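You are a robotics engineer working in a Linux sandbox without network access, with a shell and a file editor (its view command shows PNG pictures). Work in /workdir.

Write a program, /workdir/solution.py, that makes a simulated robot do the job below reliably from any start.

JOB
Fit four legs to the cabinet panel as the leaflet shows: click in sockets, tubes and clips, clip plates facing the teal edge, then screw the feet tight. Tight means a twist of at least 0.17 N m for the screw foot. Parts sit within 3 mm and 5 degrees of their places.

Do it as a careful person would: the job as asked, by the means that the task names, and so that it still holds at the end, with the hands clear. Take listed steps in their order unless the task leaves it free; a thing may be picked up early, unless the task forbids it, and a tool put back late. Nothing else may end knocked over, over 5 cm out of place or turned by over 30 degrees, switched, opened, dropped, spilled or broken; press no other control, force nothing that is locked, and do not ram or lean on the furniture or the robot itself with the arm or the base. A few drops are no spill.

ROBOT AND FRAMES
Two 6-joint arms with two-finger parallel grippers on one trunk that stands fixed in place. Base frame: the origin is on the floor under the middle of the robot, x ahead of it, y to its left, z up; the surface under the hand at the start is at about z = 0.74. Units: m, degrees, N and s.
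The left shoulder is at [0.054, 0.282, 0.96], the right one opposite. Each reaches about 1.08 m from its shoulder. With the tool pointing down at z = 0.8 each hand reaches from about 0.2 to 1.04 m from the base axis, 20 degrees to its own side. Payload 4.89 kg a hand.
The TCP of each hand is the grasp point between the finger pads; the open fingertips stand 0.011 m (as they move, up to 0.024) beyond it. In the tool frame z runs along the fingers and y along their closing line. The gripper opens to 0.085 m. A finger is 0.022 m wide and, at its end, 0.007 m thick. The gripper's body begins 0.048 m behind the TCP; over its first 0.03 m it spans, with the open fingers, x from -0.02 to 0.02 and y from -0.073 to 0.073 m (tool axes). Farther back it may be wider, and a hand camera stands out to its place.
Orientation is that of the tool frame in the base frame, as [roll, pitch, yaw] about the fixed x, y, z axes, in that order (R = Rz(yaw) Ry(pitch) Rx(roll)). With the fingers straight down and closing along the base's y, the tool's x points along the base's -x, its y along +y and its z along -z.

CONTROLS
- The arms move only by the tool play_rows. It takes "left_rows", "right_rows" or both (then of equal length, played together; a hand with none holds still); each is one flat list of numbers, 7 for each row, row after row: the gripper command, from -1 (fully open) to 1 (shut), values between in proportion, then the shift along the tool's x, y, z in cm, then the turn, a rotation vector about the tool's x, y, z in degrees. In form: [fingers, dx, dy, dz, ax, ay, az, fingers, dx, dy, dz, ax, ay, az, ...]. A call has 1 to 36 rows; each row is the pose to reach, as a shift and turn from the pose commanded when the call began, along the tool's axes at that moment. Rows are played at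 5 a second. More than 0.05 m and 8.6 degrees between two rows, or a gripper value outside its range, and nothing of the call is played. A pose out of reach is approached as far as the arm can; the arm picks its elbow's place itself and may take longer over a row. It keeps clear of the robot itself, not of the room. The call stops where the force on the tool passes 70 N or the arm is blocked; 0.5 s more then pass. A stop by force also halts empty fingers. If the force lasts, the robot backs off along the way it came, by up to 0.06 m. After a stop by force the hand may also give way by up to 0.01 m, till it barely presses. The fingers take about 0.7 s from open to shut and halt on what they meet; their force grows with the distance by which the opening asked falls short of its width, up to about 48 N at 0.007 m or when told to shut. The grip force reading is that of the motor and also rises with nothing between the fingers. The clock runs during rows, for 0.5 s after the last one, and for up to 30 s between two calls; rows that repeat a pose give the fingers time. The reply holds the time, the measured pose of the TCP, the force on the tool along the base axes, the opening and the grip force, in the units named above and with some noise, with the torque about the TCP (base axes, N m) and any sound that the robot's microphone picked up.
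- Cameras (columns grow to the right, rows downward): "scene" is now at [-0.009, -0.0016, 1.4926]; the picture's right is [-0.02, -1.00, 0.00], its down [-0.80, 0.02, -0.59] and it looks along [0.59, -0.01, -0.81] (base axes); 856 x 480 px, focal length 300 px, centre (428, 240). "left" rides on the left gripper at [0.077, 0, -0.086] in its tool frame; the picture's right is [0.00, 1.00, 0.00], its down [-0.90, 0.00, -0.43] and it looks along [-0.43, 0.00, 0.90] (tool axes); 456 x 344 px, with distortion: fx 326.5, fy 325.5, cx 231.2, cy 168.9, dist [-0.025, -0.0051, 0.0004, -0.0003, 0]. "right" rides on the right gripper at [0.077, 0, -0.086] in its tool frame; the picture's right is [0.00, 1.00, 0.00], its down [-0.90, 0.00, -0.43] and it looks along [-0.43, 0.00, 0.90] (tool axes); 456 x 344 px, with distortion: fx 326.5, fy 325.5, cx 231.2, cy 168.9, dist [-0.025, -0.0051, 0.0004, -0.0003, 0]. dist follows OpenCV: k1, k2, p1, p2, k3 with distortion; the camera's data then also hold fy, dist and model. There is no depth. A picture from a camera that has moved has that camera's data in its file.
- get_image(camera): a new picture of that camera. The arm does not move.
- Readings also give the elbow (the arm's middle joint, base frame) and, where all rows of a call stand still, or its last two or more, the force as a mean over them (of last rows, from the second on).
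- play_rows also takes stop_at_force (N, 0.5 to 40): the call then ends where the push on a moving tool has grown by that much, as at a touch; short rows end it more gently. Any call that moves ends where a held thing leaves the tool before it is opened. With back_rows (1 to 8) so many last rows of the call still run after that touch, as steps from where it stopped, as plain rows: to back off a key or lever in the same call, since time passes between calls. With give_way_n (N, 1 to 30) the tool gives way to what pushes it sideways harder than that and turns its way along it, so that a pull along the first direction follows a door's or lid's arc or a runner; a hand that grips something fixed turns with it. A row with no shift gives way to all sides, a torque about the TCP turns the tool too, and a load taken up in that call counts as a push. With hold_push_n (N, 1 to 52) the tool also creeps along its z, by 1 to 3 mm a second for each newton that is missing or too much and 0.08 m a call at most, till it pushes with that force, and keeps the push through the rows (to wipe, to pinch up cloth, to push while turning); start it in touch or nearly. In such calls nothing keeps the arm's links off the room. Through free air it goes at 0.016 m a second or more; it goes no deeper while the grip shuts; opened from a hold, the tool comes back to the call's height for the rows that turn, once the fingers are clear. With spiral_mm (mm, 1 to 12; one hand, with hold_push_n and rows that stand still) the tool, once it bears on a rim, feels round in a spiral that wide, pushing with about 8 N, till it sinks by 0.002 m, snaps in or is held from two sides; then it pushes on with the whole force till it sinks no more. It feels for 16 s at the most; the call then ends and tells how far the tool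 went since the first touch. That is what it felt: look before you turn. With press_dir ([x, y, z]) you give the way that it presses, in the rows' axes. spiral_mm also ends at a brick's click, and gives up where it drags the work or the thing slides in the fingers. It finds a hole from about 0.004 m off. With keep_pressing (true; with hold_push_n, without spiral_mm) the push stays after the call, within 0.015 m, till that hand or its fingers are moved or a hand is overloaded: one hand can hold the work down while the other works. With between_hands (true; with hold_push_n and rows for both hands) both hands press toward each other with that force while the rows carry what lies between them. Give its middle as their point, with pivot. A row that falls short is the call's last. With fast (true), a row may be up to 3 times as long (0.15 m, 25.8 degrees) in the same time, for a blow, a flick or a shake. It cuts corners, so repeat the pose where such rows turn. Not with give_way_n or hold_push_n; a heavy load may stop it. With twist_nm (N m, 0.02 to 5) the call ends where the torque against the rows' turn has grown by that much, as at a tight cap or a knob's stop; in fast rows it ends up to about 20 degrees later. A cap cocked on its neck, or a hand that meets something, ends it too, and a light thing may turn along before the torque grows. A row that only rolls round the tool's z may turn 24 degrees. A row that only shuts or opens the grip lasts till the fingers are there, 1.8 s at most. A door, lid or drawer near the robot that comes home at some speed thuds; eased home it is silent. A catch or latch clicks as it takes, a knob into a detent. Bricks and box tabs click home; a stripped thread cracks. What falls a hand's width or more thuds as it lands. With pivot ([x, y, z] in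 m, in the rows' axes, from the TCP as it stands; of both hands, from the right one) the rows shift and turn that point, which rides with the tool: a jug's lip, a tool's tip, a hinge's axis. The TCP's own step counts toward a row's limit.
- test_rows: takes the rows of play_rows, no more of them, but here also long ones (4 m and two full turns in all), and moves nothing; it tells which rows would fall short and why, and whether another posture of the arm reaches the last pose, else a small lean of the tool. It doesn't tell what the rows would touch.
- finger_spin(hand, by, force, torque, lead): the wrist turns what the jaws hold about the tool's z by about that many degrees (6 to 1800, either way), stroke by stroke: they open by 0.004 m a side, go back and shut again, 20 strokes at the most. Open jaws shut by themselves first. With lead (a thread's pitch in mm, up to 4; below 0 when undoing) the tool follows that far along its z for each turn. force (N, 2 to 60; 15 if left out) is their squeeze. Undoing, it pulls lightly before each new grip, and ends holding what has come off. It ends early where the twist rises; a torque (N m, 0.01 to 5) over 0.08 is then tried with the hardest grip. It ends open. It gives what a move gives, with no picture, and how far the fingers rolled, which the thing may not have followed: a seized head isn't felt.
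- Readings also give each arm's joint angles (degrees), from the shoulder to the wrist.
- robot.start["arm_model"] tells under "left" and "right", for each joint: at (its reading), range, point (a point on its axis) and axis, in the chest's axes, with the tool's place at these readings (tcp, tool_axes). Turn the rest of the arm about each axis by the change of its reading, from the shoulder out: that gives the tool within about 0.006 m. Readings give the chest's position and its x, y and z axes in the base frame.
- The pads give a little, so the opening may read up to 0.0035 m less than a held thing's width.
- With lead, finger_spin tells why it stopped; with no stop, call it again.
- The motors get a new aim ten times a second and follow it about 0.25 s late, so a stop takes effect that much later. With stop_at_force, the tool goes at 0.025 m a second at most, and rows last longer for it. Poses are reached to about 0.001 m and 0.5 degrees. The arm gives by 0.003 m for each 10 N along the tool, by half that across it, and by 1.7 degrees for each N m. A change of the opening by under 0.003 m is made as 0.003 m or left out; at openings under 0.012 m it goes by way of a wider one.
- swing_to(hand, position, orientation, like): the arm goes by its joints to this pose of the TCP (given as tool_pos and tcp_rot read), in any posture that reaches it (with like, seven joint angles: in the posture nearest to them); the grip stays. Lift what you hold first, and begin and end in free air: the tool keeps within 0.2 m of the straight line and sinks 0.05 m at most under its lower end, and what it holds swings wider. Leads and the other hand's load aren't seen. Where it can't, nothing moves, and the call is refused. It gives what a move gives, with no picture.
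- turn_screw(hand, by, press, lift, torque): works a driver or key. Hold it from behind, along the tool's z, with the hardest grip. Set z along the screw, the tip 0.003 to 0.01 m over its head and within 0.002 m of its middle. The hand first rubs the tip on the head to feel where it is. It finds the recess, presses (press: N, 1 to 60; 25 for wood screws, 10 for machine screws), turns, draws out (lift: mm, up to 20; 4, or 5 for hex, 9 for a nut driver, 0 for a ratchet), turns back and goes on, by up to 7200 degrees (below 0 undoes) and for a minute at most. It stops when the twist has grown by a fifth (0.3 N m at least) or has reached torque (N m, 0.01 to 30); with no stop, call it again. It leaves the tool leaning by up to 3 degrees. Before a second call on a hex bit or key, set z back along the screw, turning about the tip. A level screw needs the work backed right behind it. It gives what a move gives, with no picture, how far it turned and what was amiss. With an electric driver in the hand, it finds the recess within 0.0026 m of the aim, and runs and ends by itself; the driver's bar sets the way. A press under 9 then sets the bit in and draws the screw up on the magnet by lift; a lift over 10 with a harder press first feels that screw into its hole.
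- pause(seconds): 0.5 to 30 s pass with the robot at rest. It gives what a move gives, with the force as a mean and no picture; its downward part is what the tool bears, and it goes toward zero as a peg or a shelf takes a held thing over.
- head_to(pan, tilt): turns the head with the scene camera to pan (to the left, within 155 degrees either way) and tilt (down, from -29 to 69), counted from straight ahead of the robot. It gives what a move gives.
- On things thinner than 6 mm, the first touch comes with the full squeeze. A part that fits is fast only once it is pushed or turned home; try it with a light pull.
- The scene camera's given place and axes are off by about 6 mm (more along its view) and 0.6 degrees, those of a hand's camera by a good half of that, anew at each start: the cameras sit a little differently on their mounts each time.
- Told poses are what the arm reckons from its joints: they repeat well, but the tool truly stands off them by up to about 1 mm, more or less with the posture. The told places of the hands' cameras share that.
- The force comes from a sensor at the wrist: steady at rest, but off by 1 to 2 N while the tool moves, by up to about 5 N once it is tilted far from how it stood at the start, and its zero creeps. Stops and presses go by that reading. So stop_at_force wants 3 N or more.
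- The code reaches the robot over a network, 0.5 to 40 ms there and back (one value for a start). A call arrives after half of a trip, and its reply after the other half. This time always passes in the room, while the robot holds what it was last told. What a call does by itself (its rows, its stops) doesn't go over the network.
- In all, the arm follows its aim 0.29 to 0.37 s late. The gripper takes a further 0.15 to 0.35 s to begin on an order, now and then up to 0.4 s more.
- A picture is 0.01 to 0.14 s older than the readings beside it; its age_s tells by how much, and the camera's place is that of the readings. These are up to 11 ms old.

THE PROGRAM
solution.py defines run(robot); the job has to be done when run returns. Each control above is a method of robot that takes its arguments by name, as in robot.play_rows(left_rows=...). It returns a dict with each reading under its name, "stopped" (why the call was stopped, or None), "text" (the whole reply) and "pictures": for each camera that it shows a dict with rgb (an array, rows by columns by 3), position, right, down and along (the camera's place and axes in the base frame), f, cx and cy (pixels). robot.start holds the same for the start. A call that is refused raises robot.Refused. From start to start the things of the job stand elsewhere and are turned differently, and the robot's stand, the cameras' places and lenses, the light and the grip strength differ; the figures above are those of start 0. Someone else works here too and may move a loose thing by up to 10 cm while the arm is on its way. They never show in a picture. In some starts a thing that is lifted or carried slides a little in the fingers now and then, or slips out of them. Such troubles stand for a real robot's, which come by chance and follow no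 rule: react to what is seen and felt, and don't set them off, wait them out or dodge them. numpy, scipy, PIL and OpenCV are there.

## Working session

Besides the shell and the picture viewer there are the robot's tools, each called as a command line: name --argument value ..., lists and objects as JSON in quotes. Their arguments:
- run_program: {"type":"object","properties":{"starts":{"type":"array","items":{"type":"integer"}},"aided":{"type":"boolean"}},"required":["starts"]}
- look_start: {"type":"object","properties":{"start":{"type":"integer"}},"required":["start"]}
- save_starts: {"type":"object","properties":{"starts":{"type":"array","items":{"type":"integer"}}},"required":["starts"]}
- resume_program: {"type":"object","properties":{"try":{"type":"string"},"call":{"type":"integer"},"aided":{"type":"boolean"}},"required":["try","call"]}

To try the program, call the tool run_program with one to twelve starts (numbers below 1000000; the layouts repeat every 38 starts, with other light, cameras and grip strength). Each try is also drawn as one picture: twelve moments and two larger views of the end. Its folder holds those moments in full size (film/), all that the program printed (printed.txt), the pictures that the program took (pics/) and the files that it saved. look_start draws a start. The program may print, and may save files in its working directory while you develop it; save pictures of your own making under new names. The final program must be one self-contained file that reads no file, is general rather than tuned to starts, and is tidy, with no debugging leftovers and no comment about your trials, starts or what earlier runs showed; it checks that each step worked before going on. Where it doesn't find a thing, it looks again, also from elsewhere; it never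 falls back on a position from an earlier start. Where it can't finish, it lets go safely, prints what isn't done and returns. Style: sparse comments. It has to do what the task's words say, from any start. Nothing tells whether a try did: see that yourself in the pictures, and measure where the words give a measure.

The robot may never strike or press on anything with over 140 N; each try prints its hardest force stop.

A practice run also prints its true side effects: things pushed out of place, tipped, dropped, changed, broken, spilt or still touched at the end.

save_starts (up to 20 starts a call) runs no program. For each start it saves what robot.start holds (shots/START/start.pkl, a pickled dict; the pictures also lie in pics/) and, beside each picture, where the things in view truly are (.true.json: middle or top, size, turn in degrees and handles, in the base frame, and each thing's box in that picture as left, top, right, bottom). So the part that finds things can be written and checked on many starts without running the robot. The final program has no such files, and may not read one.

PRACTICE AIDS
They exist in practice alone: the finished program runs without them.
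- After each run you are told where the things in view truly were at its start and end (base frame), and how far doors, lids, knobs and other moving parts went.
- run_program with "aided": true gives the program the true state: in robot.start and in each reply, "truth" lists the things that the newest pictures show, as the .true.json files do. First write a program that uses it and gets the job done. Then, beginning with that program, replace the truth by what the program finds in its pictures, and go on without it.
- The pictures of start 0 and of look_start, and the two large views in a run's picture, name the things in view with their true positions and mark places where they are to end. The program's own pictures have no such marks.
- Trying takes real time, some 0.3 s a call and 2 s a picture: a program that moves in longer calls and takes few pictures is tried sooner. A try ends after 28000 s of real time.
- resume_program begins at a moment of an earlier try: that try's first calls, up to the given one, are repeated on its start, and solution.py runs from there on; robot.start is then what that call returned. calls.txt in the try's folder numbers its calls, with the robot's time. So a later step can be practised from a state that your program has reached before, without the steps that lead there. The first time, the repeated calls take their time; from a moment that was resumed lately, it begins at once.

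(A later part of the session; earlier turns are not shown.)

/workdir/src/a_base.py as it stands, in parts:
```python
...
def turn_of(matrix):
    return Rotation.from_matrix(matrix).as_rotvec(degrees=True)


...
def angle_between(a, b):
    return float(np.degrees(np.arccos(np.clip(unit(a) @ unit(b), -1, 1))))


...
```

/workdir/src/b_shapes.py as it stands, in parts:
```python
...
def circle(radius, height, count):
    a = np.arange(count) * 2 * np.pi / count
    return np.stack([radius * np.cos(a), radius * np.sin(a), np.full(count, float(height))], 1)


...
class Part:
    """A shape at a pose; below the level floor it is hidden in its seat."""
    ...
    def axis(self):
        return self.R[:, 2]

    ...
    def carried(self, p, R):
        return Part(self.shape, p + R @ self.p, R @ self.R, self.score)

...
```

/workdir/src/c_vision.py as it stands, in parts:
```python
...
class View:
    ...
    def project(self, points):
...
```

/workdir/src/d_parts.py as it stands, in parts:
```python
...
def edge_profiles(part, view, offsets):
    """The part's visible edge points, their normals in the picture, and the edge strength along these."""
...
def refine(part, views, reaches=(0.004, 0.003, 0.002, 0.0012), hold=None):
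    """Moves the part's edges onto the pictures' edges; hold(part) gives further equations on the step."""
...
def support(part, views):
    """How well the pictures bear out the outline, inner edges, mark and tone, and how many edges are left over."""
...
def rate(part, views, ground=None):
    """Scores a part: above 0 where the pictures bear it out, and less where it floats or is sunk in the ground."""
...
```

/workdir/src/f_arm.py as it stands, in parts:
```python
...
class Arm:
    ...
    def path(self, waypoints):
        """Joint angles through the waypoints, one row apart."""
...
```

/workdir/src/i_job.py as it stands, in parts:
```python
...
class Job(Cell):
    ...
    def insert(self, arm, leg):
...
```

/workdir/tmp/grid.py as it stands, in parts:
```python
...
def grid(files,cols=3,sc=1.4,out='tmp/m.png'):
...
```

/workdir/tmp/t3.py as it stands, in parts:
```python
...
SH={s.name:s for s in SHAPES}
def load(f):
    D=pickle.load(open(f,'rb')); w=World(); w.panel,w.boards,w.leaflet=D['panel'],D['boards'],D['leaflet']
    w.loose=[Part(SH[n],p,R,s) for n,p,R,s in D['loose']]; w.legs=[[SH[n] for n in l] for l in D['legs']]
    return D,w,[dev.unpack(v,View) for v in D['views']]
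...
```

View /workdir/start0/pics/000_scene.png

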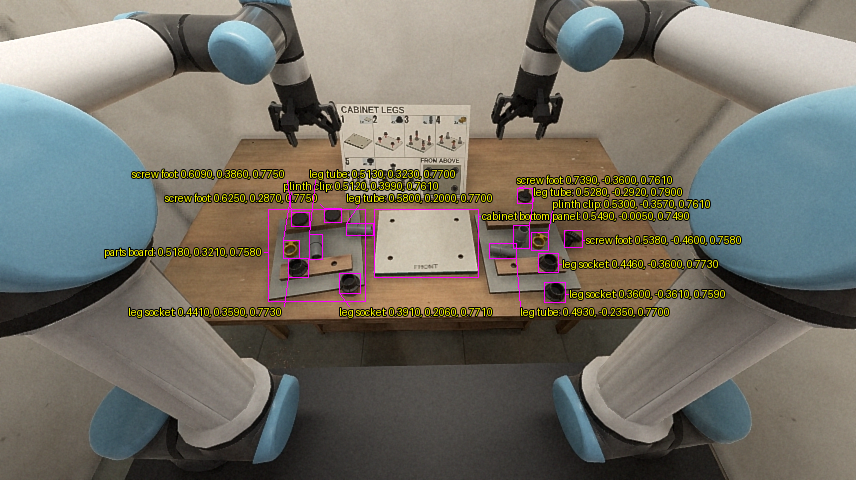

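```bash
cd /workdir; grep -v "^\[[0-9 ]*\]      \(socket\|tube\|foot\|clip\)" runs/017_start6/log.txt | grep -v "stock\|the force on the tool changed\|NO PICK\|search" | cut -c1-200 | head -150; ls runs/017_start6 | head -100 | tr '\n' ' '; cat tmp/grid.py; sed -n 1,25p tmp/t3.py
```

```text
[14 18] fix left [ 2.538  2.737  0.449  0.571  0.378 -0.332] 4 (array([0.478, 0.051, 0.758]), np.float64(90.55603149548627))
[40 60] fix right [ 3.796  0.767  1.844  0.109 -0.037  0.03 ] 4 (array([0.477, 0.05 , 0.758]), np.float64(89.98949841938793))
[52 68] STEP socket 0
[62 91] pick left socket [608. 513. 759.] tilt 0 score 0.17 | socket err [-0.2  1.   0.1] tilt 0 cost 0.037 lean 0.0 w 0.054 tilt 0.003
[63 91]    fresh socket [608. 513. 759.] tilt 0 score 0.17 | socket err [-0.2  1.1  0.1] tilt 0 there 0.112
[66 96]    gap 0.0 [-0.4  1.   0.5]
[78 112] pick right socket [ 404. -320.  773.] tilt 1 score 0.19 | socket err [-0.9  0.1 -0.2] tilt 0 cost 0.043 lean 0.0 w 0.054 tilt 0.816
[79 112]    fresh socket [ 404. -320.  773.] tilt 1 score 0.20 | socket err [-1.  -0.1 -0.2] tilt 0 there 0.154
[82 118]    gap 0.041 [-0.2  1.3  0.8]
[85 120]    held right 1 socket [ 404. -320.  853.] tilt 1 score -0.05 | socket err [-0.3  0.1  0.3] tilt 0 shift [-0.  -0.  -0.3] turn [ 0. -0. -0.]
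[88 125]    held right 1 socket [433. 126. 806.] tilt 1 score -0.07 | socket err [-0.5  0.5  1.1] tilt 1 shift [-0.1  0.  -1.1] turn [-0.  -0.3  0. ]
[88 125] aim right 0 [0.405 0.155 0.758] [-0.162 -0.197  0.   ]
[91 130]    touch [ 0.406  0.172 -2.427] [ 1.5  1.6 -1.7]
[92 132]    nudge [ 0.806  0.672 -5.427] [-0.1 -2.6 15.6]
[93 135]    push 24 [0.963 0.644 5.474] [-2.1 -2.5 23.3] False
[94 138]    call  ['heard: snap']
[94 138]    push 38 [ 0.963  0.82  -2.426] [-5.3 -5.6 39.1] True
[99 143] legs [0, 2, 3] [0.133 0.118 0.128] [ 0.132 -0.026  0.   ] -0.028
[102 145]       sight 0 socket [410. 148. 765.] tilt 0 score -0.21 | socket err [ 4.4 -6.9 -0. ] tilt 0
[102 145] legs [0, 1, 2, 3] [0.026 0.163 0.099 0.103] [-5.884  6.185  0.   ] 0.033
[102 145] STEP socket 1
[110 156] pick right socket [ 344. -146.  770.] tilt 0 score 0.18 | socket err [-0.8 -0.1 -0.6] tilt 0 cost 0.036 lean 0.0 w 0.054 tilt 0.398
[111 156]    fresh socket [ 344. -146.  771.] tilt 1 score 0.19 | socket err [-0.8 -0.2 -0.4] tilt 0 there 0.107
[114 162]    gap 0.04 [0.1 0.7 0.6]
[117 165]    held right 1 socket [ 344. -146.  851.] tilt 1 score 0.04 | socket err [-0.2 -0.5 -0.4] tilt 1 shift [ 0.3 -0.1  0. ] turn [ 0.1 -0.  -0. ]
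[120 167]    held right 1 socket [440. -75. 807.] tilt 0 score 0.01 | socket err [-0.1  0.2 -0.1] tilt 1 shift [-0.1 -0.  -0.3] turn [ 0.1  0.1 -0. ]
[120 167] aim right 1 [ 0.405 -0.055  0.758] [-0.332 -0.194  0.   ]
[123 172]    touch [ 0.475  0.316 -4.894] [ 1.3  1.4 -4.1]
[124 175]    call  ['heard: snap']
[124 175]    push 24 [0.681 0.262 0.006] [-1.5 -3.  22.9] True
[129 180] legs [0, 1, 2, 3] [0.159 0.332 0.189 0.128] [-0.167 -0.429  0.   ] -0.043
[129 180] STEP socket 2
[139 196] pick left socket [384. 525. 765.] tilt 110 score 0.09 | socket err [ 0.1  1.5 -1.3] tilt 110 cost 2.576 lean 105.0 w 0.07 tilt 4.581
[140 196]    fresh socket [384. 525. 765.] tilt 110 score 0.10 | socket err [-0.   1.6 -0.6] tilt 110 there 0.112
[143 202]    gap 0.055 [-0.2  0.9  0.8]
[146 204]    held left 1 socket [384. 524. 845.] tilt 110 score -0.00 | socket err [-0.3  1.4  0.2] tilt 109 shift [-0.1  0.   0. ] turn [-0.1  0.1 -0.2]
[149 211]    held left 1 socket [458.  -0. 884.] tilt 53 score 0.03 | socket err [ 0.  -1.   1.7] tilt 52 shift [ 0.3 -0.  -0.3] turn [-0.   0.2 -0.1]
[149 211] handover [0.454 0.013 0.889] z [ 0.336 -0.718 -0.609] [-0.335  0.723 -0.605] lean 0.0
[153 216]    held left 2 socket [459.  -1. 884.] tilt 54 score 0.05 | socket err [ 0.6 -1.6  1.9] tilt 52 shift [-0.7 -0.2  0.7] turn [0.8 0.9 1.4]
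[156 222]    gap 0.041 [-2.2 -1.  -2. ]
[161 230]    held right 1 socket [458.   0. 883.] tilt 54 score 0.04 | socket err [-0.4 -0.9  1.1] tilt 52 shift [-0.7  0.   1.1] turn [-0.2  0.2  0. ]
[164 234]    held right 1 socket [522. -84. 806.] tilt 0 score 0.06 | socket err [-1.2 -0.9 -0.1] tilt 2 shift [-0.4 -0.   1. ] turn [ 0.   0.1 -0. ]
[164 234] aim right 2 [ 0.55  -0.055  0.758] [0.083 0.212 0.   ]
[167 238]    touch [ 0.514 -0.155 -3.584] [ 1.1  1.4 -1.6]
[168 241]    push 24 [1.394 0.487 0.806] [-0.1  0.9 18.9] False
[169 244]    call  ['heard: snap']
[169 244]    push 38 [ 0.69   0.327 -3.292] [-7.2 -4.3 37.2] True
[174 250] legs [0, 1, 2] [0.086 0.188 0.258] [0.332 0.239 0.   ] 0.082
[177 253] legs [0, 1, 2, 3] [0.098 0.146 0.291 0.115] [0.052 0.038 0.   ] 0.013
[177 253] STEP socket 3
[196 275] pick left socket [562. 554. 759.] tilt 28 score 0.13 | socket err [-0.9  0.8  0.2] tilt 28 cost 0.589 lean 15.0 w 0.054 tilt 13.948
[197 275]    fresh socket [562. 554. 759.] tilt 27 score 0.14 | socket err [-1.   0.6  0.5] tilt 28 there 0.121
[200 281]    gap 0.041 [ 0.   0.7 -0.5]
[203 284]    held left 1 socket [562. 554. 839.] tilt 27 score 0.08 | socket err [-0.4  1.9  0.4] tilt 28 shift [-0.1  0.1  0.5] turn [-0. -0.  0.]
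[206 288]    held left 1 socket [561. 194. 808.] tilt 0 score 0.11 | socket err [ 0.1  1.7 -0.6] tilt 1 shift [-0.1  0.  -0.4] turn [-0.1 -0.1  0. ]
[206 288] aim left 3 [0.551 0.156 0.758] [0.81  1.531 0.   ]
[209 292]    touch [-0.276 -0.134 -4.278] [ 0.6  1.1 -2.2]
[210 295]    push 20 [0.195 0.358 0.929] [-3.4  1.2 18.3] False
[218 307]    call  ['heard: snap']
[218 307]    press 30 [ 0.836 -0.049 -0.5  ] [-6.4  2.9 30.7] True
[224 313]       sight 0 socket [405. 154. 765.] tilt 0 score -0.82 | socket err [-0.5 -0.9 -0. ] tilt 0
[224 313]       sight 0 socket [413. 155. 765.] tilt 0 score -0.25 | socket err [ 6.9  0.2 -0. ] tilt 0
[224 313] legs [1, 2, 3] [0.222 0.454 0.536] [0.562 0.741 0.   ] 0.579
[227 315] legs [0, 1, 2, 3] [0.366 0.36  0.27  0.256] [0.207 0.123 0.   ] -0.057
[227 315] STEP tube 0
[237 332] pick right tube [ 489. -256.  789.] tilt 0 score 0.08 | tube err [-0.9 -0.7 -0.5] tilt 0 cost 0.044 lean 0.0 w 0.044 tilt 0.001
[238 332]    fresh tube [ 489. -256.  789.] tilt 0 score 0.08 | tube err [-0.9 -0.7 -0.5] tilt 0 there 0.006
[241 337]    gap 0.03 [-0.2  0.   0.8]
[244 340]    held right 1 tube [ 489. -257.  870.] tilt 0 score -0.11 | tube err [-0.1 -1.9  0.3] tilt 0 shift [-0.8 -0.  -0.9] turn [0.1 0.1 0. ]
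[247 344]    held right 1 tube [431. 129. 853.] tilt 1 score -0.10 | tube err [-1.1  0.8  1.9] tilt 0 shift [ 2.6 -0.  -2.2] turn [-0.1 -0.9 -0. ]
[247 344] aim right 0 [0.405 0.155 0.758] [-0.056 -0.329  0.   ]
[250 349]    touch [ -0.176   0.338 -17.153] [0.5 0.9 0.7]
[251 352]    push 24 [0.782 0.829 3.337] [-1.3 -0.9 23.5] False
[252 355]    call  ['heard: snap']
[252 355]    push 38 [0.548 0.795 2.437] [-4.2 -4.3 38.7] True
[257 360]       sight 2 socket [550. -54. 765.] tilt 0 score -0.82 | socket err [-1.7  0.8 -0. ] tilt 0
[257 360]       sight 2 socket [544. -62. 765.] tilt 0 score -0.20 | socket err [-7.7 -7.1 -0. ] tilt 0
[257 360] legs [0, 1, 3] [0.402 0.415 0.428] [-0.956 -0.288  0.   ] -0.61
[260 363] legs [0, 1, 2, 3] [0.308 0.263 0.595 0.131] [ 0.259 -0.396  0.   ] 0.023
[260 363] STEP tube 1
[270 383] pick left tube [470. 287. 770.] tilt 90 score 0.13 | tube err [-0.3  1.4 -0.3] tilt 90 cost 2.887 lean 90.0 w 0.044 tilt 0.449
[271 383]    fresh tube [470. 287. 771.] tilt 90 score 0.12 | tube err [0.1 0.7 1.2] tilt 90 there 0.107
[274 388]    gap 0.03 [-0.4  0.5  0.5]
[277 391]    held left 1 tube [470. 287. 851.] tilt 90 score 0.08 | tube err [0.4 0.7 0.9] tilt 90 shift [-0.3  0.1  0.4] turn [0.  0.1 0.1]
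[280 395]    held left 1 tube [540.   0. 920.] tilt 45 score 0.13 | tube err [ 0.1  1.4 -0.1] tilt 45 shift [-0.7 -0.  -0. ] turn [-0.   0.  -0.1]
[280 395] handover [0.552 0.026 0.916] z [-0.299 -0.639 -0.708] [ 0.297  0.642 -0.707] lean 0.0
[284 399]    held left 2 tube [540.   0. 920.] tilt 45 score 0.04 | tube err [ 0.1  1.2 -0.3] tilt 45 shift [ 0. -0.  0.] turn [ 0.   0.2 -0.1]
[287 406]    gap 0.029 [-1.5 -1.7 -1.9]
[292 413]    held right 1 tube [540.   3. 907.] tilt 19 score 0.09 | tube err [ -0.4   3.7 -11.6] tilt 45 shift [-7.3 -0.  10. ] turn [  0.1 -28.3   0. ]
[295 415]    held right 1 tube [386. -90. 851.] tilt 0 score 0.03 | tube err [ -0.4  -0.6 -12.8] tilt 29 shift [0.1 0.  0.1] turn [ 0.  -0.1  0. ]
[295 415]       sight 1 socket [405. -55. 765.] tilt 0 score 0.03 | socket err [-0.8 -0.3 -0. ] tilt 0
[295 415] aim right 1 [ 0.405 -0.055  0.758] [-0.263 -0.273  0.   ]
[298 420]    touch [  0.364  -0.242 -14.858] [ 0.1 -0.8 -1.4]
[299 423]    push 20 [ 0.54  -0.434  6.002] [-3.7 -6.2 20.9] False
[307 436]    press 30 [  0.14    0.005 -55.1  ] [-5.7 -4.7 29.7] False
[308 439]    press 42 [  0.44   -0.095 -55.2  ] [-7.9 -6.  40.5] False
[309 442]    press 52 [  0.54    0.005 -55.1  ] [-9.8 -7.2 50.6] False
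[310 445]    press 52 [  0.64    0.005 -55.1  ] [-10.3  -7.6  53.3] False
[316 452]       sight 1 tube [407. -53. 801.] tilt 0 score -0.13
[316 452]       sight 1 tube [414. -44. 801.] tilt 0 score -0.09
[316 452] legs [0, 2, 3] [0.199 0.181 0.106] [0.176 0.017 0.   ] 0.082
[319 455]       sight 1 tube [407. -53. 801.] tilt 0 score -0.20
[319 455]       sight 1 tube [407. -53. 801.] tilt 0 score -0.20
[319 455] legs [0, 2, 3] [0.165 0.216 0.089] [ 0.01  -0.006  0.   ] -0.005
[319 455] TROUBLE the tube isn't seen in its place
[327 468] pick right tube [ 671. -318.  758.] tilt 90 score 0.17 | tube err [-1.  -0.4  0.2] tilt 90 cost 2.584 lean 90.0 w 0.044 tilt 0.054
[328 468]    fresh tube [ 671. -318.  758.] tilt 90 score 0.21 | tube err [-0.9 -0.4  0.4] tilt 90 there 0.164
[331 473]    gap 0.029 [0.  0.4 0.1]
[334 476]    held right 1 tube [ 671. -318.  839.] tilt 90 score 0.17 | tube err [-0.1  0.   0.8] tilt 90 shift [ 0.2 -0.4 -0.2] turn [-0.   0.3 -0.7]
[337 479]    held right 1 tube [540.  -1. 924.] tilt 44 score 0.12 | tube err [-0.5 -0.7  0.6] tilt 45 shift [ 0.6 -0.1 -0.4] turn [-0.   0.1 -0.2]
[337 479] handover [ 0.54  -0.028  0.915] z [ 0.001  0.704 -0.71 ] [ 0.002 -0.698 -0.716] lean 0.0
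[341 484]    held right 2 tube [541.   0. 922.] tilt 45 score 0.02 | tube err [-0.2  0.1 -0.6] tilt 45 shift [-0.   0.3  1.3] turn [-0.  -0.7  0.5]
[344 489]    gap 0.03 [-1.1  1.4  1.5]
[349 496]    held left 1 tube [541.   1. 922.] tilt 46 score 0.02 | tube err [-0.1  1.   0.2] tilt 45 shift [-0.8 -0.1 -0.6] turn [-0.   0.4  0. ]
[352 500]    held left 1 tube [386. -20. 852.] tilt 0 score -0.04 | tube err [-0.4  0.6 -0.2] tilt 1 shift [-0.2  0.1  0.1] turn [-0.2  0.1  0. ]
[352 500] aim left 1 [ 0.407 -0.054  0.758] [0.939 1.514 0.   ]
[355 505]    touch [  0.16   -0.79  -19.017] [ 0.5  0.2 -0.1]
[356 508]    push 24 [ 0.292 -0.973  1.383] [-3.7  4.4 24.1] False
[357 511]    call  ['heard: snap']
[357 511]    push 38 [-0.055 -1.061  0.378] [-6.3  8.3 38.9] True
[362 516] legs [0, 1, 2, 3] [0.422 0.375 0.288 0.053] [0.58 0.88 0.  ] 0.628
[362 516] STEP tube 2
[373 538] pick left tube [475. 380. 770.] tilt 89 score 0.10 | tube err [-0.9  0.7  0.3] tilt 90 cost 3.425 lean 90.0 w 0.044 tilt 0.579
[374 538]    fresh tube [476. 380. 771.] tilt 90 score 0.10 | tube err [-0.5  0.8  1. ] tilt 90 there 0.095
[377 544]    gap 0.029 [1.3 1.2 0.4]
[380 547]    held left 1 tube [475. 380. 851.] tilt 90 score 0.09 | tube err [0.4 0.2 1.2] tilt 89 shift [-0.1  0.   0.3] turn [0.  0.  0.4]
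[383 550]    held left 1 tube [541.  -0. 921.] tilt 45 score 0.12 | tube err [0.9 1.7 0.6] tilt 45 shift [-0.3 -0.2  0.2] turn [ 0.   0.3 -0.4]
[383 550] handover [0.552 0.026 0.916] z [-0.3   -0.642 -0.706] [ 0.289  0.644 -0.708] lean 0.0
[387 554]    held left 2 tube [541.  -0. 921.] tilt 45 score 0.03 | tube err [0.9 0.9 0.5] tilt 45 shift [ 0.1 -0.1  0.1] turn [ 0.   0.3 -0.1]
[390 560]    gap 0.03 [-1.3 -1.7 -2.4]
[395 568]    held right 1 tube [540.   3. 907.] tilt 19 score 0.08 | tube err [  0.2   4.3 -13.2] tilt 45 shift [-8.  -0.  11.5] turn [  0.1 -27.9   0. ]
[398 570]    held right 1 tube [532. -88. 852.] tilt 0 score 0.00 | tube err [ -0.9   0.1 -14. ] tilt 28 shift [-0.1  0.  -0.1] turn [-0.   0.1 -0. ]
[398 570]       sight 2 socket [551. -55. 765.] tilt 0 score 0.01 | socket err [-1.3 -0.3 -0. ] tilt 0
[398 570]       sight 2 socket [551. -55. 765.] tilt 0 score 0.01 | socket err [-1.3 -0.3 -0. ] tilt 0
[398 570] aim right 2 [ 0.551 -0.055  0.758] [-1.853 -2.066  0.   ]
[401 575]    touch [  0.779   0.047 -15.633] [-0.6 -1.2 -1. ]
[402 578]    push 20 [ 1.08  -0.325  4.385] [-2.9 -5.4 19.2] False
[410 591]    press 30 [  1.336  -0.756 -55.7  ] [-0.5 -3.7 26.8] False
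[411 594]    press 42 [  1.636  -0.656 -55.9  ] [-4.2 -5.3 41. ] False
[412 596]    call stopped in row 3 (right hand): the held thing left the tool; the commanded pose is now the measured one []
[412 596]    press 52 [  6.936  -3.356 -57.6  ] [-0.1  0.9  3.9] False
[413 598]    press 52 [ 12.936  -5.756 -75.9  ] [  2.8 -14.4  51.2] False
[419 605]       sight 1 tube [405. -56. 801.] tilt 0 score -0.11 | tube err [-0.  -2.9 -0. ] tilt 0
[419 605]       sight 2 tube [554. -54. 801.] tilt 0 score -0.26
[419 605]       sight 2 tube [544. -50. 801.] tilt 0 score -0.11
[419 605] legs [0, 1, 3] [0.134 0.023 0.131] [-2.866  0.89   0.   ] -0.809
[422 609]       sight 2 tube [547. -51. 801.] tilt 0 score -0.17
[422 609]       sight 2 tube [544. -50. 801.] tilt 0 score -0.14
[422 609] legs [0, 1, 3] [0.172 0.224 0.057] [ 0.183 -0.021  0.   ] -0.029
[422 609] TROUBLE the tube isn't seen in its place
calls.txt film film.png held_0085.jpg held_0085.pkl held_0088.jpg held_0088.pkl held_0117.jpg held_0117.pkl held_0120.jpg held_0120.pkl held_0146.jpg held_0146.pkl held_0149.jpg held_0149.pkl held_0153.jpg held_0153.pkl held_0161.jpg held_0161.pkl held_0164.jpg held_0164.pkl held_0203.jpg held_0203.pkl held_0206.jpg held_0206.pkl held_0244.jpg held_0244.pkl held_0247.jpg held_0247.pkl held_0277.jpg held_0277.pkl held_0280.jpg held_0280.pkl held_0284.jpg held_0284.pkl held_0292.jpg held_0292.pkl held_0295.jpg held_0295.pkl held_0334.jpg held_0334.pkl held_0337.jpg held_0337.pkl held_0341.jpg held_0341.pkl held_0349.jpg held_0349.pkl held_0352.jpg held_0352.pkl held_0380.jpg held_0380.pkl held_0383.jpg held_0383.pkl held_0387.jpg held_0387.pkl held_0395.jpg held_0395.pkl held_0398.jpg held_0398.pkl held_0520.jpg held_0520.pkl held_0523.jpg held_0523.pkl held_0527.jpg held_0527.pkl held_0535.jpg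 held_0535.pkl held_0538.jpg held_0538.pkl log.txt pics printed.txt sight0_0102.jpg sight0_0224.jpg sight1_0295.jpg sight1_0316.jpg sight1_0319.jpg sight1_0419.jpg sight2_0257.jpg sight2_0398.jpg sight2_0419.jpg sight2_0422.jpg sight2_0548.jpg solution.py stock_0026.pkl stock_0052.pkl stock_0060.pkl stock_0076.pkl stock_0108.pkl stock_0137.pkl stock_0185.pkl stock_0188.pkl stock_0194.pkl stock_0235.pkl stock_0268.pkl stock_0325.pkl stock_0368.pkl stock_0371.pkl stock_0430.pkl stock_0436.pkl import cv2,numpy as np,sys,glob
def grid(files,cols=3,sc=1.4,out='tmp/m.png'):
    ims=[]
    for f in files:
        im=cv2.imread(f) if isinstance(f,str) else f
        im=cv2.resize(im,None,fx=sc,fy=sc,interpolation=cv2.INTER_CUBIC)
        if isinstance(f,str): cv2.putText(im,f.split('/')[-1],(5,15),0,0.5,(0,255,255),1)
        ims.append(im)
    H=max(i.shape[0] for i in ims);W=max(i.shape[1] for i in ims)
    ims=[cv2.copyMakeBorder(i,0,H-i.shape[0],0,W-i.shape[1],0) for i in ims]
    while len(ims)%cols: ims.append(ims[0]*0)
    cv2.imwrite(out,np.vstack([np.hstack(ims[i:i+cols]) for i in range(0,len(ims),cols)]))
if __name__=='__main__':
    grid(sys.argv[3:],int(sys.argv[1]),float(sys.argv[2]))
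import sys,pickle,glob,time,os; sys.path.insert(0,'src'); sys.path.insert(0,'tmp')
os.environ['OMP_NUM_THREADS']=os.environ['OPENBLAS_NUM_THREADS']='1'
from g_cell import *
import d_parts
from grid import grid as mgrid
SH={s.name:s for s in SHAPES}
def load(f):
    D=pickle.load(open(f,'rb')); w=World(); w.panel,w.boards,w.leaflet=D['panel'],D['boards'],D['leaflet']
    w.loose=[Part(SH[n],p,R,s) for n,p,R,s in D['loose']]; w.legs=[[SH[n] for n in l] for l in D['legs']]
    return D,w,[dev.unpack(v,View) for v in D['views']]
def centre(p): return p.p+(p.R[:,0]*0.0055 if p.shape is CLIP else 0)
def right(p,t): return t['name'].endswith(p.shape.name) and np.linalg.norm(centre(p)-t['centre'])<0.006 and abs(angle_between(p.axis,UP)-t['tilt'])<14 or (p.shape is CLIP and np.linalg.norm(centre(p)-t['centre'])<0.003 and abs(p.axis[2])>0.98)
def one(f):
    D,w,V=load(f); rng=np.random.default_rng(int(f[-8:-4]))
    if D['span']>0.2: return
    t=min(D['truth0'],key=lambda t:np.linalg.norm(t['centre']-D['middle'])); sh=SH[t['name'].split()[-1]]
    if len(sys.argv)>2 and sh.name not in sys.argv[2:]: return
    r=identify(sh.tone,V,np.array(t['centre'])+rng.normal(0,0.004,3),w); a=r[0]
    alt=[x for x in r if x.shape is not a.shape or twist_between(x,a)>30]
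    m=a.score-(alt[0].score if alt else 0)
    e=(centre(a)-t['centre'])*1e3; te=angle_between(a.axis,UP)-t['tilt']
    if sh is CLIP: te=min(abs(te),abs(180-te))
    ims=[]; s=''
    if not right(a,t) or m<0.05 or a.score<0.06 or abs(te)>6:
        s=' '.join(map(str,(f[14:].replace('/stock_',':')[:-4],sh.name,t['tilt'],'->',a.shape.name,'%.0f'%angle_between(a.axis,UP),'%.2f'%a.score,np.round(support(a,V),2),e.round(1),'alt',[(x.shape.name,round(angle_between(x.axis,UP)),round(float(x.score),2)) for x in alt[:1]])))
```

```bash
cd /workdir; cd runs/017_start6; python ../../tmp/grid.py 3 0.62 held_0088.jpg held_0149.jpg held_0206.jpg held_0247.jpg held_0280.jpg held_0292.jpg 2>&1; ls; cd /workdir; python - <<'E'
import sys; sys.path.insert(0,'tmp')
from grid import grid
d='runs/017_start6/'
grid([d+'held_%04d.jpg'%k for k in (88,149,206,247,280,292)],3,0.62)
E
```

```text
calls.txt
film
film.png
held_0085.jpg
held_0085.pkl
held_0088.jpg
held_0088.pkl
held_0117.jpg
held_0117.pkl
held_0120.jpg
held_0120.pkl
held_0146.jpg
held_0146.pkl
held_0149.jpg
held_0149.pkl
held_0153.jpg
held_0153.pkl
held_0161.jpg
held_0161.pkl
held_0164.jpg
held_0164.pkl
held_0203.jpg
held_0203.pkl
held_0206.jpg
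held_0206.pkl
held_0244.jpg
held_0244.pkl
held_0247.jpg
held_0247.pkl
held_0277.jpg
held_0277.pkl
held_0280.jpg
held_0280.pkl
held_0284.jpg
held_0284.pkl
held_0292.jpg
held_0292.pkl
held_0295.jpg
held_0295.pkl
held_0334.jpg
held_0334.pkl
held_0337.jpg
held_0337.pkl
held_0341.jpg
held_0341.pkl
held_0349.jpg
held_0349.pkl
held_0352.jpg
held_0352.pkl
held_0380.jpg
held_0380.pkl
held_0383.jpg
held_0383.pkl
held_0387.jpg
held_0387.pkl
held_0395.jpg
held_0395.pkl
held_0398.jpg
held_0398.pkl
held_0520.jpg
held_0520.pkl
held_0523.jpg
held_0523.pkl
held_0527.jpg
held_0527.pkl
held_0535.jpg
held_0535.pkl
held_0538.jpg
held_0538.pkl
log.txt
pics
printed.txt
sight0_0102.jpg
sight0_0224.jpg
sight1_0295.jpg
sight1_0316.jpg
sight1_0319.jpg
sight1_0419.jpg
sight2_0257.jpg
sight2_0398.jpg
sight2_0419.jpg
sight2_0422.jpg
sight2_0548.jpg
solution.py
stock_0026.pkl
stock_0052.pkl
stock_0060.pkl
stock_0076.pkl
stock_0108.pkl
stock_0137.pkl
stock_0185.pkl
stock_0188.pkl
stock_0194.pkl
stock_0235.pkl
stock_0268.pkl
stock_0325.pkl
stock_0368.pkl
stock_0371.pkl
stock_0430.pkl
stock_0436.pkl
stock_0442.pkl
stock_0448.pkl
stock_0454.pkl
stock_0460.pkl
stock_0466.pkl
stock_0472.pkl
stock_0478.pkl
stock_0484.pkl
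stock_0492.pkl
stock_0498.pkl
stock_0511.pkl
stock_0556.pkl
stock_0562.pkl
stock_0568.pkl
stock_0574.pkl
stock_0580.pkl
stock_0586.pkl
stock_0592.pkl
stock_0598.pkl
stock_0604.pkl
stock_0610.pkl
stock_0617.pkl
stock_0623.pkl
stock_0629.pkl
stock_0635.pkl
stock_0641.pkl
stock_0647.pkl
stock_0653.pkl
stock_0659.pkl
stock_0665.pkl
stock_0671.pkl
stock_0678.pkl
stock_0684.pkl
stock_0690.pkl
stock_0696.pkl
stock_0702.pkl
stock_0708.pkl
stock_0714.pkl
stock_0720.pkl
stock_0726.pkl
stock_0732.pkl
stock_0739.pkl
stock_0745.pkl
stock_0751.pkl
stock_0757.pkl
stock_0763.pkl
stock_0769.pkl
stock_0775.pkl
stock_0781.pkl
stock_0787.pkl
stock_0793.pkl
stock_0800.pkl
stock_0806.pkl
stock_0812.pkl
stock_0818.pkl
stock_0824.pkl
stock_0830.pkl
stock_0836.pkl
stock_0842.pkl
stock_0848.pkl
stock_0854.pkl
stock_0861.pkl
stock_0867.pkl
stock_0873.pkl
stock_0879.pkl
stock_0885.pkl
stock_0891.pkl
stock_0897.pkl
stock_0903.pkl
stock_0909.pkl
stock_0915.pkl
stock_0922.pkl
stock_0928.pkl
stock_0934.pkl
stock_0940.pkl
stock_0946.pkl
stock_0952.pkl
stock_0958.pkl
stock_0964.pkl
stock_0970.pkl
stock_0976.pkl
stock_0983.pkl
stock_0989.pkl
stock_0995.pkl
stock_1001.pkl
stock_1007.pkl
stock_1013.pkl
stock_1019.pkl
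stock_1025.pkl
stock_1031.pkl
stock_1037.pkl
```

View /workdir/tmp/m.png

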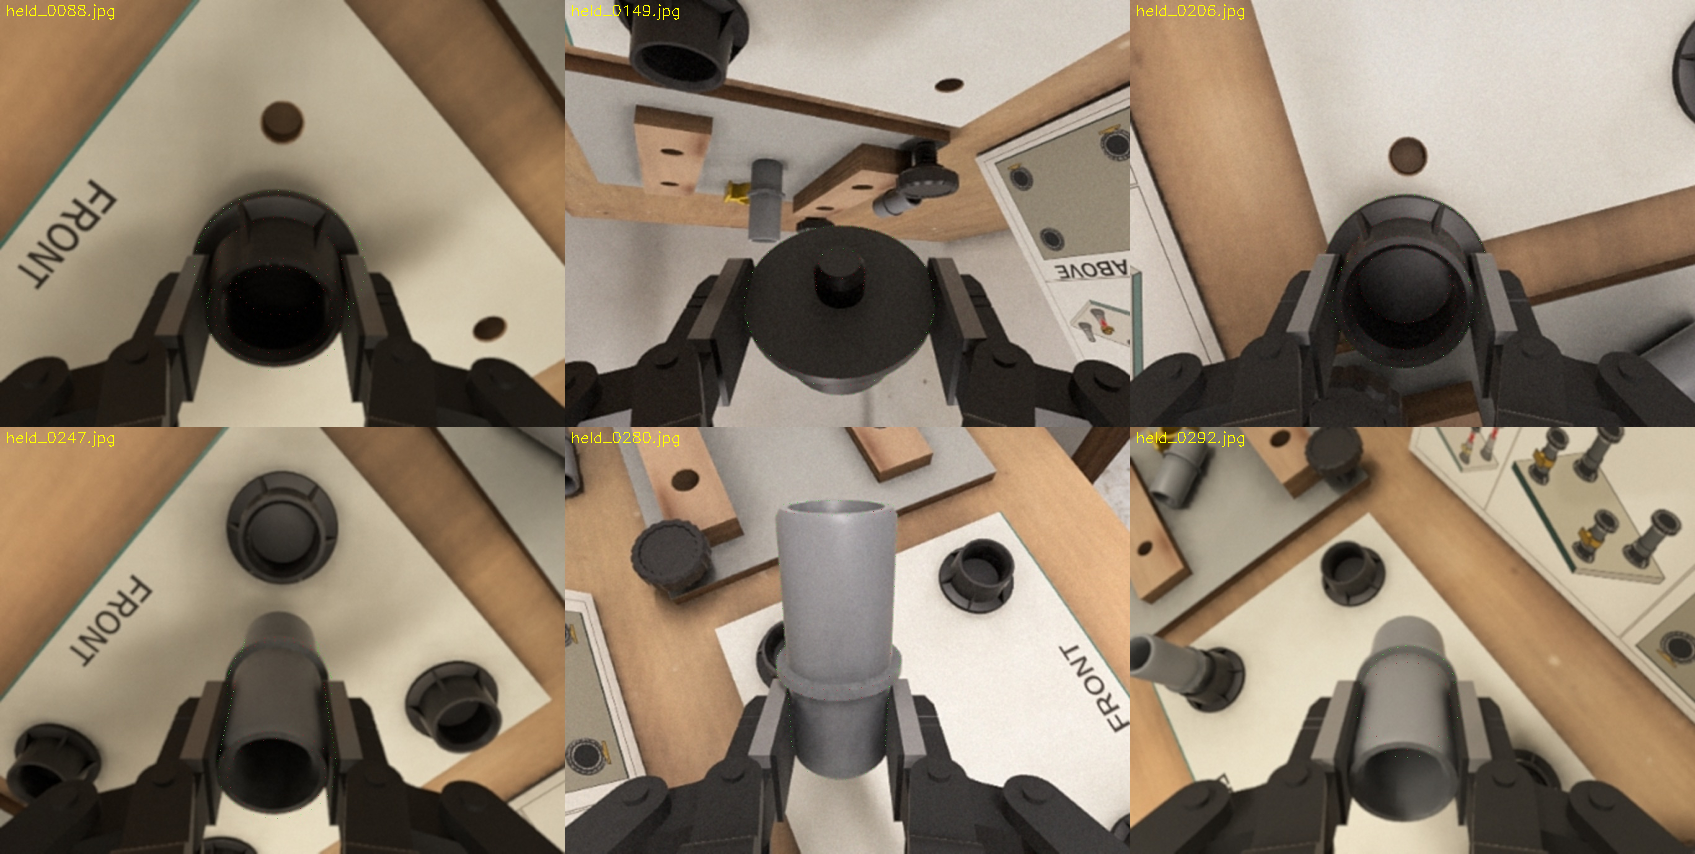

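```bash
cd /workdir; cat > tmp/t8.py <<'E'
import sys; sys.path.insert(0,'tmp')
from t3 import *
import copy
def coarse(v):
    w=copy.copy(v)
    w.gray,w.blue,w.green=(cv2.pyrDown(i) for i in (v.gray,v.blue,v.green))
    w.gray=cv2.resize(v.gray,None,fx=.5,fy=.5,interpolation=cv2.INTER_AREA); w.blue=cv2.resize(v.blue,None,fx=.5,fy=.5,interpolation=cv2.INTER_AREA); w.green=cv2.resize(v.green,None,fx=.5,fy=.5,interpolation=cv2.INTER_AREA)
    w.clear=(cv2.resize(v.clear*255,None,fx=.5,fy=.5,interpolation=cv2.INTER_AREA)>250).astype(np.uint8)
    w.focal,w.centre,w.size=v.focal/2,(v.centre+.5)/2-.5,v.size//2
    w.tones,w.ridges={},None
    return w
def fit(load,views,p,R,gap,sure,reaches=(0.003,0.002,0.001,0.0007)):
    pad,y=p+0.013*R[:,2],R[:,1]; slack=0.06 if gap>0.046 else 0.02
    expected=load.carried(p,R)
    def hold(part):
        centre=part.p+part.axis*((pad-part.p)@part.axis)
        rows=np.vstack([np.r_[y,np.cross(centre-part.p,y)]/0.0003,np.r_[0,0,0,np.cross(part.axis,y)]/slack,np.eye(6)/np.repeat([0.002,0.03],3)*sure])
        return rows,np.r_[(pad-centre)@y/0.0003,-part.axis@y/slack,(expected.p-part.p)/0.002*sure,np.radians(turn_of(expected.R@part.R.T))/0.03*sure]
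    return rate(refine(expected,views,reaches,hold),views)
def drawsup(v,part,sc):
    im=np.clip(cv2.resize(np.dstack([v.gray]*3),None,fx=sc,fy=sc,interpolation=cv2.INTER_CUBIC)/255,0,1)**0.6*255; im=im.astype(np.uint8)
    offsets=np.arange(-6,7)*0.5
    pts,_,st,kind=edge_profiles(part,v,offsets)
    near,wide=st[:,4:9].max(1,initial=0),st.max(1,initial=0)
    f=np.clip(near/np.where(kind==OUTLINE,0.1,0.07),0,1)*(near/np.maximum(wide,1e-6))**2
    for (x,y),ff,k in zip(v.project(pts),f,kind): cv2.circle(im,(int(sc*(x+.5)),int(sc*(y+.5))),2 if k==OUTLINE else 1,(0,int(255*ff),int(255*(1-ff))),-1)
    h,w=im.shape[:2]
    return im[h//8:,w//4:w*3//4]
if __name__=='__main__':
  ims=[]
  for f in sorted(glob.glob(sys.argv[1])):
    D,w,V=load(f)
    if len(V)>1: continue
    n,lp,lR,_=D['old'][0]; ld=Part(SH[n],lp,lR); p,R=D['pose']
    t=min(D['truth'],key=lambda t:np.linalg.norm(t['centre']-ld.carried(p,R).p))
    if abs(angle_between(ld.carried(p,R).axis,UP)-t['tilt'])>10: continue
    a=fit(ld,V,p,R,D['gap'],1); C=[coarse(V[0])]; b=fit(ld,C,p,R,D['gap'],1)
    print(f[-8:-4],n,'full %.2f'%a.score,support(a,V).round(2),((a.p-t['centre'])*1e3).round(1),'half %.2f'%b.score,support(b,C).round(2),((b.p-t['centre'])*1e3).round(1))
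    ims.append(drawsup(C[0],b,3))
  mgrid(ims[::2][:10],5,1)
E
python tmp/t8.py 'runs/017*/held*.pkl'
```

```text
0085 socket full -0.05 [0.57 0.61 0.46 0.92 0.67] [-0.3  0.1  0.3] half 0.11 [0.84 0.67 0.61 0.92 0.4 ] [-0.2  0.1  0. ]
0088 socket full -0.07 [0.51 0.47 0.66 0.91 0.73] [-0.5  0.5  1.1] half 0.12 [0.86 0.62 0.65 0.92 0.42] [-0.5  0.4  0.2]
0117 socket full 0.04 [0.79 0.64 0.51 0.95 0.74] [-0.2 -0.5 -0.4] half 0.12 [0.9  0.63 0.59 0.94 0.39] [-0.2 -0.5 -0.5]
0120 socket full 0.01 [0.75 0.57 0.55 0.88 0.75] [-0.1  0.2 -0.1] half 0.12 [0.91 0.68 0.57 0.86 0.44] [-0.1  0.2 -0.4]
0146 socket full -0.00 [0.81 0.57 0.5  0.98 1.17] [-0.3  1.4  0.2] half 0.11 [0.88 0.71 0.5  0.96 0.56] [-0.3  1.4  0.3]
0149 socket full 0.03 [0.77 0.76 0.5  0.95 1.19] [ 0.  -1.   1.7] half 0.09 [0.83 0.7  0.5  0.94 0.45] [ 0.1 -1.2  1.7]
0161 socket full 0.04 [0.72 0.65 0.56 0.95 0.7 ] [-0.4 -0.9  1.1] half 0.11 [0.75 0.69 0.66 0.93 0.4 ] [ 0.4 -1.   1.5]
0164 socket full 0.06 [0.91 0.61 0.46 0.95 0.78] [-1.2 -0.9 -0.1] half 0.13 [0.94 0.67 0.53 0.92 0.41] [-0.9 -0.6  0.2]
0203 socket full 0.08 [0.89 0.73 0.63 0.94 1.39] [-0.4  1.9  0.4] half 0.08 [0.92 0.56 0.52 0.91 0.51] [-0.2  1.7  0.7]
0206 socket full 0.11 [0.88 0.78 0.67 0.87 1.14] [ 0.1  1.7 -0.6] half 0.10 [0.91 0.65 0.58 0.86 0.62] [ 0.2  1.5 -0.7]
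0244 tube full -0.11 [ 0.57  0.47  0.51 -0.11  0.45] [-0.1 -1.9  0.3] half 0.02 [ 0.77  0.6   0.66 -0.1   0.5 ] [-0.1 -1.7 -0.1]
0247 tube full -0.16 [ 0.58  0.39  0.51 -0.14  0.74] [ 0.5 -0.8 -0.3] half -0.00 [ 0.72  0.62  0.63 -0.14  0.54] [ 0.5 -0.9 -0.4]
0277 tube full 0.08 [0.77 0.78 0.64 0.39 1.22] [0.4 0.7 0.9] half 0.12 [0.89 0.7  0.67 0.37 0.99] [0.4 0.6 0.9]
0280 tube full 0.13 [0.87 0.56 0.67 0.63 0.76] [ 0.1  1.4 -0.1] half 0.14 [0.93 0.51 0.67 0.62 0.67] [ 0.1  1.4 -0.1]
0292 tube full -0.09 [0.67 0.43 0.38 0.33 0.84] [-0.4 -0.3  0.3] half -0.04 [0.8  0.43 0.36 0.33 0.73] [-0.1  0.1  0.4]
0334 tube full 0.17 [0.94 0.71 0.67 0.39 0.71] [-0.1  0.   0.8] half 0.17 [0.95 0.76 0.67 0.37 0.85] [-0.  -0.1  0.7]
0337 tube full 0.12 [0.79 0.56 0.67 0.59 0.53] [-0.5 -0.7  0.6] half 0.14 [0.93 0.55 0.6  0.58 0.63] [-0.4 -0.6  0.5]
0349 tube full 0.02 [0.88 0.6  0.45 0.22 1.04] [-0.1  1.   0.2] half 0.05 [0.91 0.61 0.46 0.22 0.7 ] [-0.1  0.9  0.2]
0352 tube full -0.04 [ 0.87  0.6   0.59 -0.17  1.44] [-0.4  0.6 -0.2] half -0.00 [ 0.9   0.58  0.57 -0.17  0.87] [-0.4  0.6 -0.1]
0380 tube full 0.09 [0.75 0.76 0.66 0.39 1.05] [0.4 0.2 1.2] half 0.14 [0.87 0.78 0.67 0.38 0.92] [0.4 0.2 1.2]
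0383 tube full 0.12 [0.87 0.56 0.67 0.56 0.77] [0.9 1.7 0.6] half 0.14 [0.94 0.54 0.67 0.55 0.67] [0.9 1.7 0.7]
0395 tube full -0.07 [0.74 0.44 0.4  0.26 0.85] [ 0.2 -0.3  0.4] half -0.01 [0.83 0.46 0.47 0.26 0.75] [0.4 0.  0.3]
0520 tube full -0.07 [ 0.63  0.5   0.67 -0.16  0.72] [ 0.  -0.4 -0.4] half -0.01 [ 0.67  0.71  0.67 -0.17  0.76] [ 0.5 -0.3 -0.4]
0523 tube full 0.12 [0.76 0.63 0.67 0.59 0.54] [-0.5  0.   1. ] half 0.12 [0.86 0.51 0.67 0.58 0.61] [-0.3  0.1  1.2]
0535 tube full 0.04 [0.9  0.58 0.47 0.25 0.79] [-0.4  0.9 -0.1] half 0.09 [0.9  0.63 0.55 0.24 0.59] [-0.4  0.9 -0. ]
0538 tube full -0.13 [ 0.56  0.66  0.53 -0.15  1.33] [-0.4  1.3  1.7] half 0.04 [ 0.72  0.75  0.74 -0.15  0.78] [-0.4  1.3  1.4]
```

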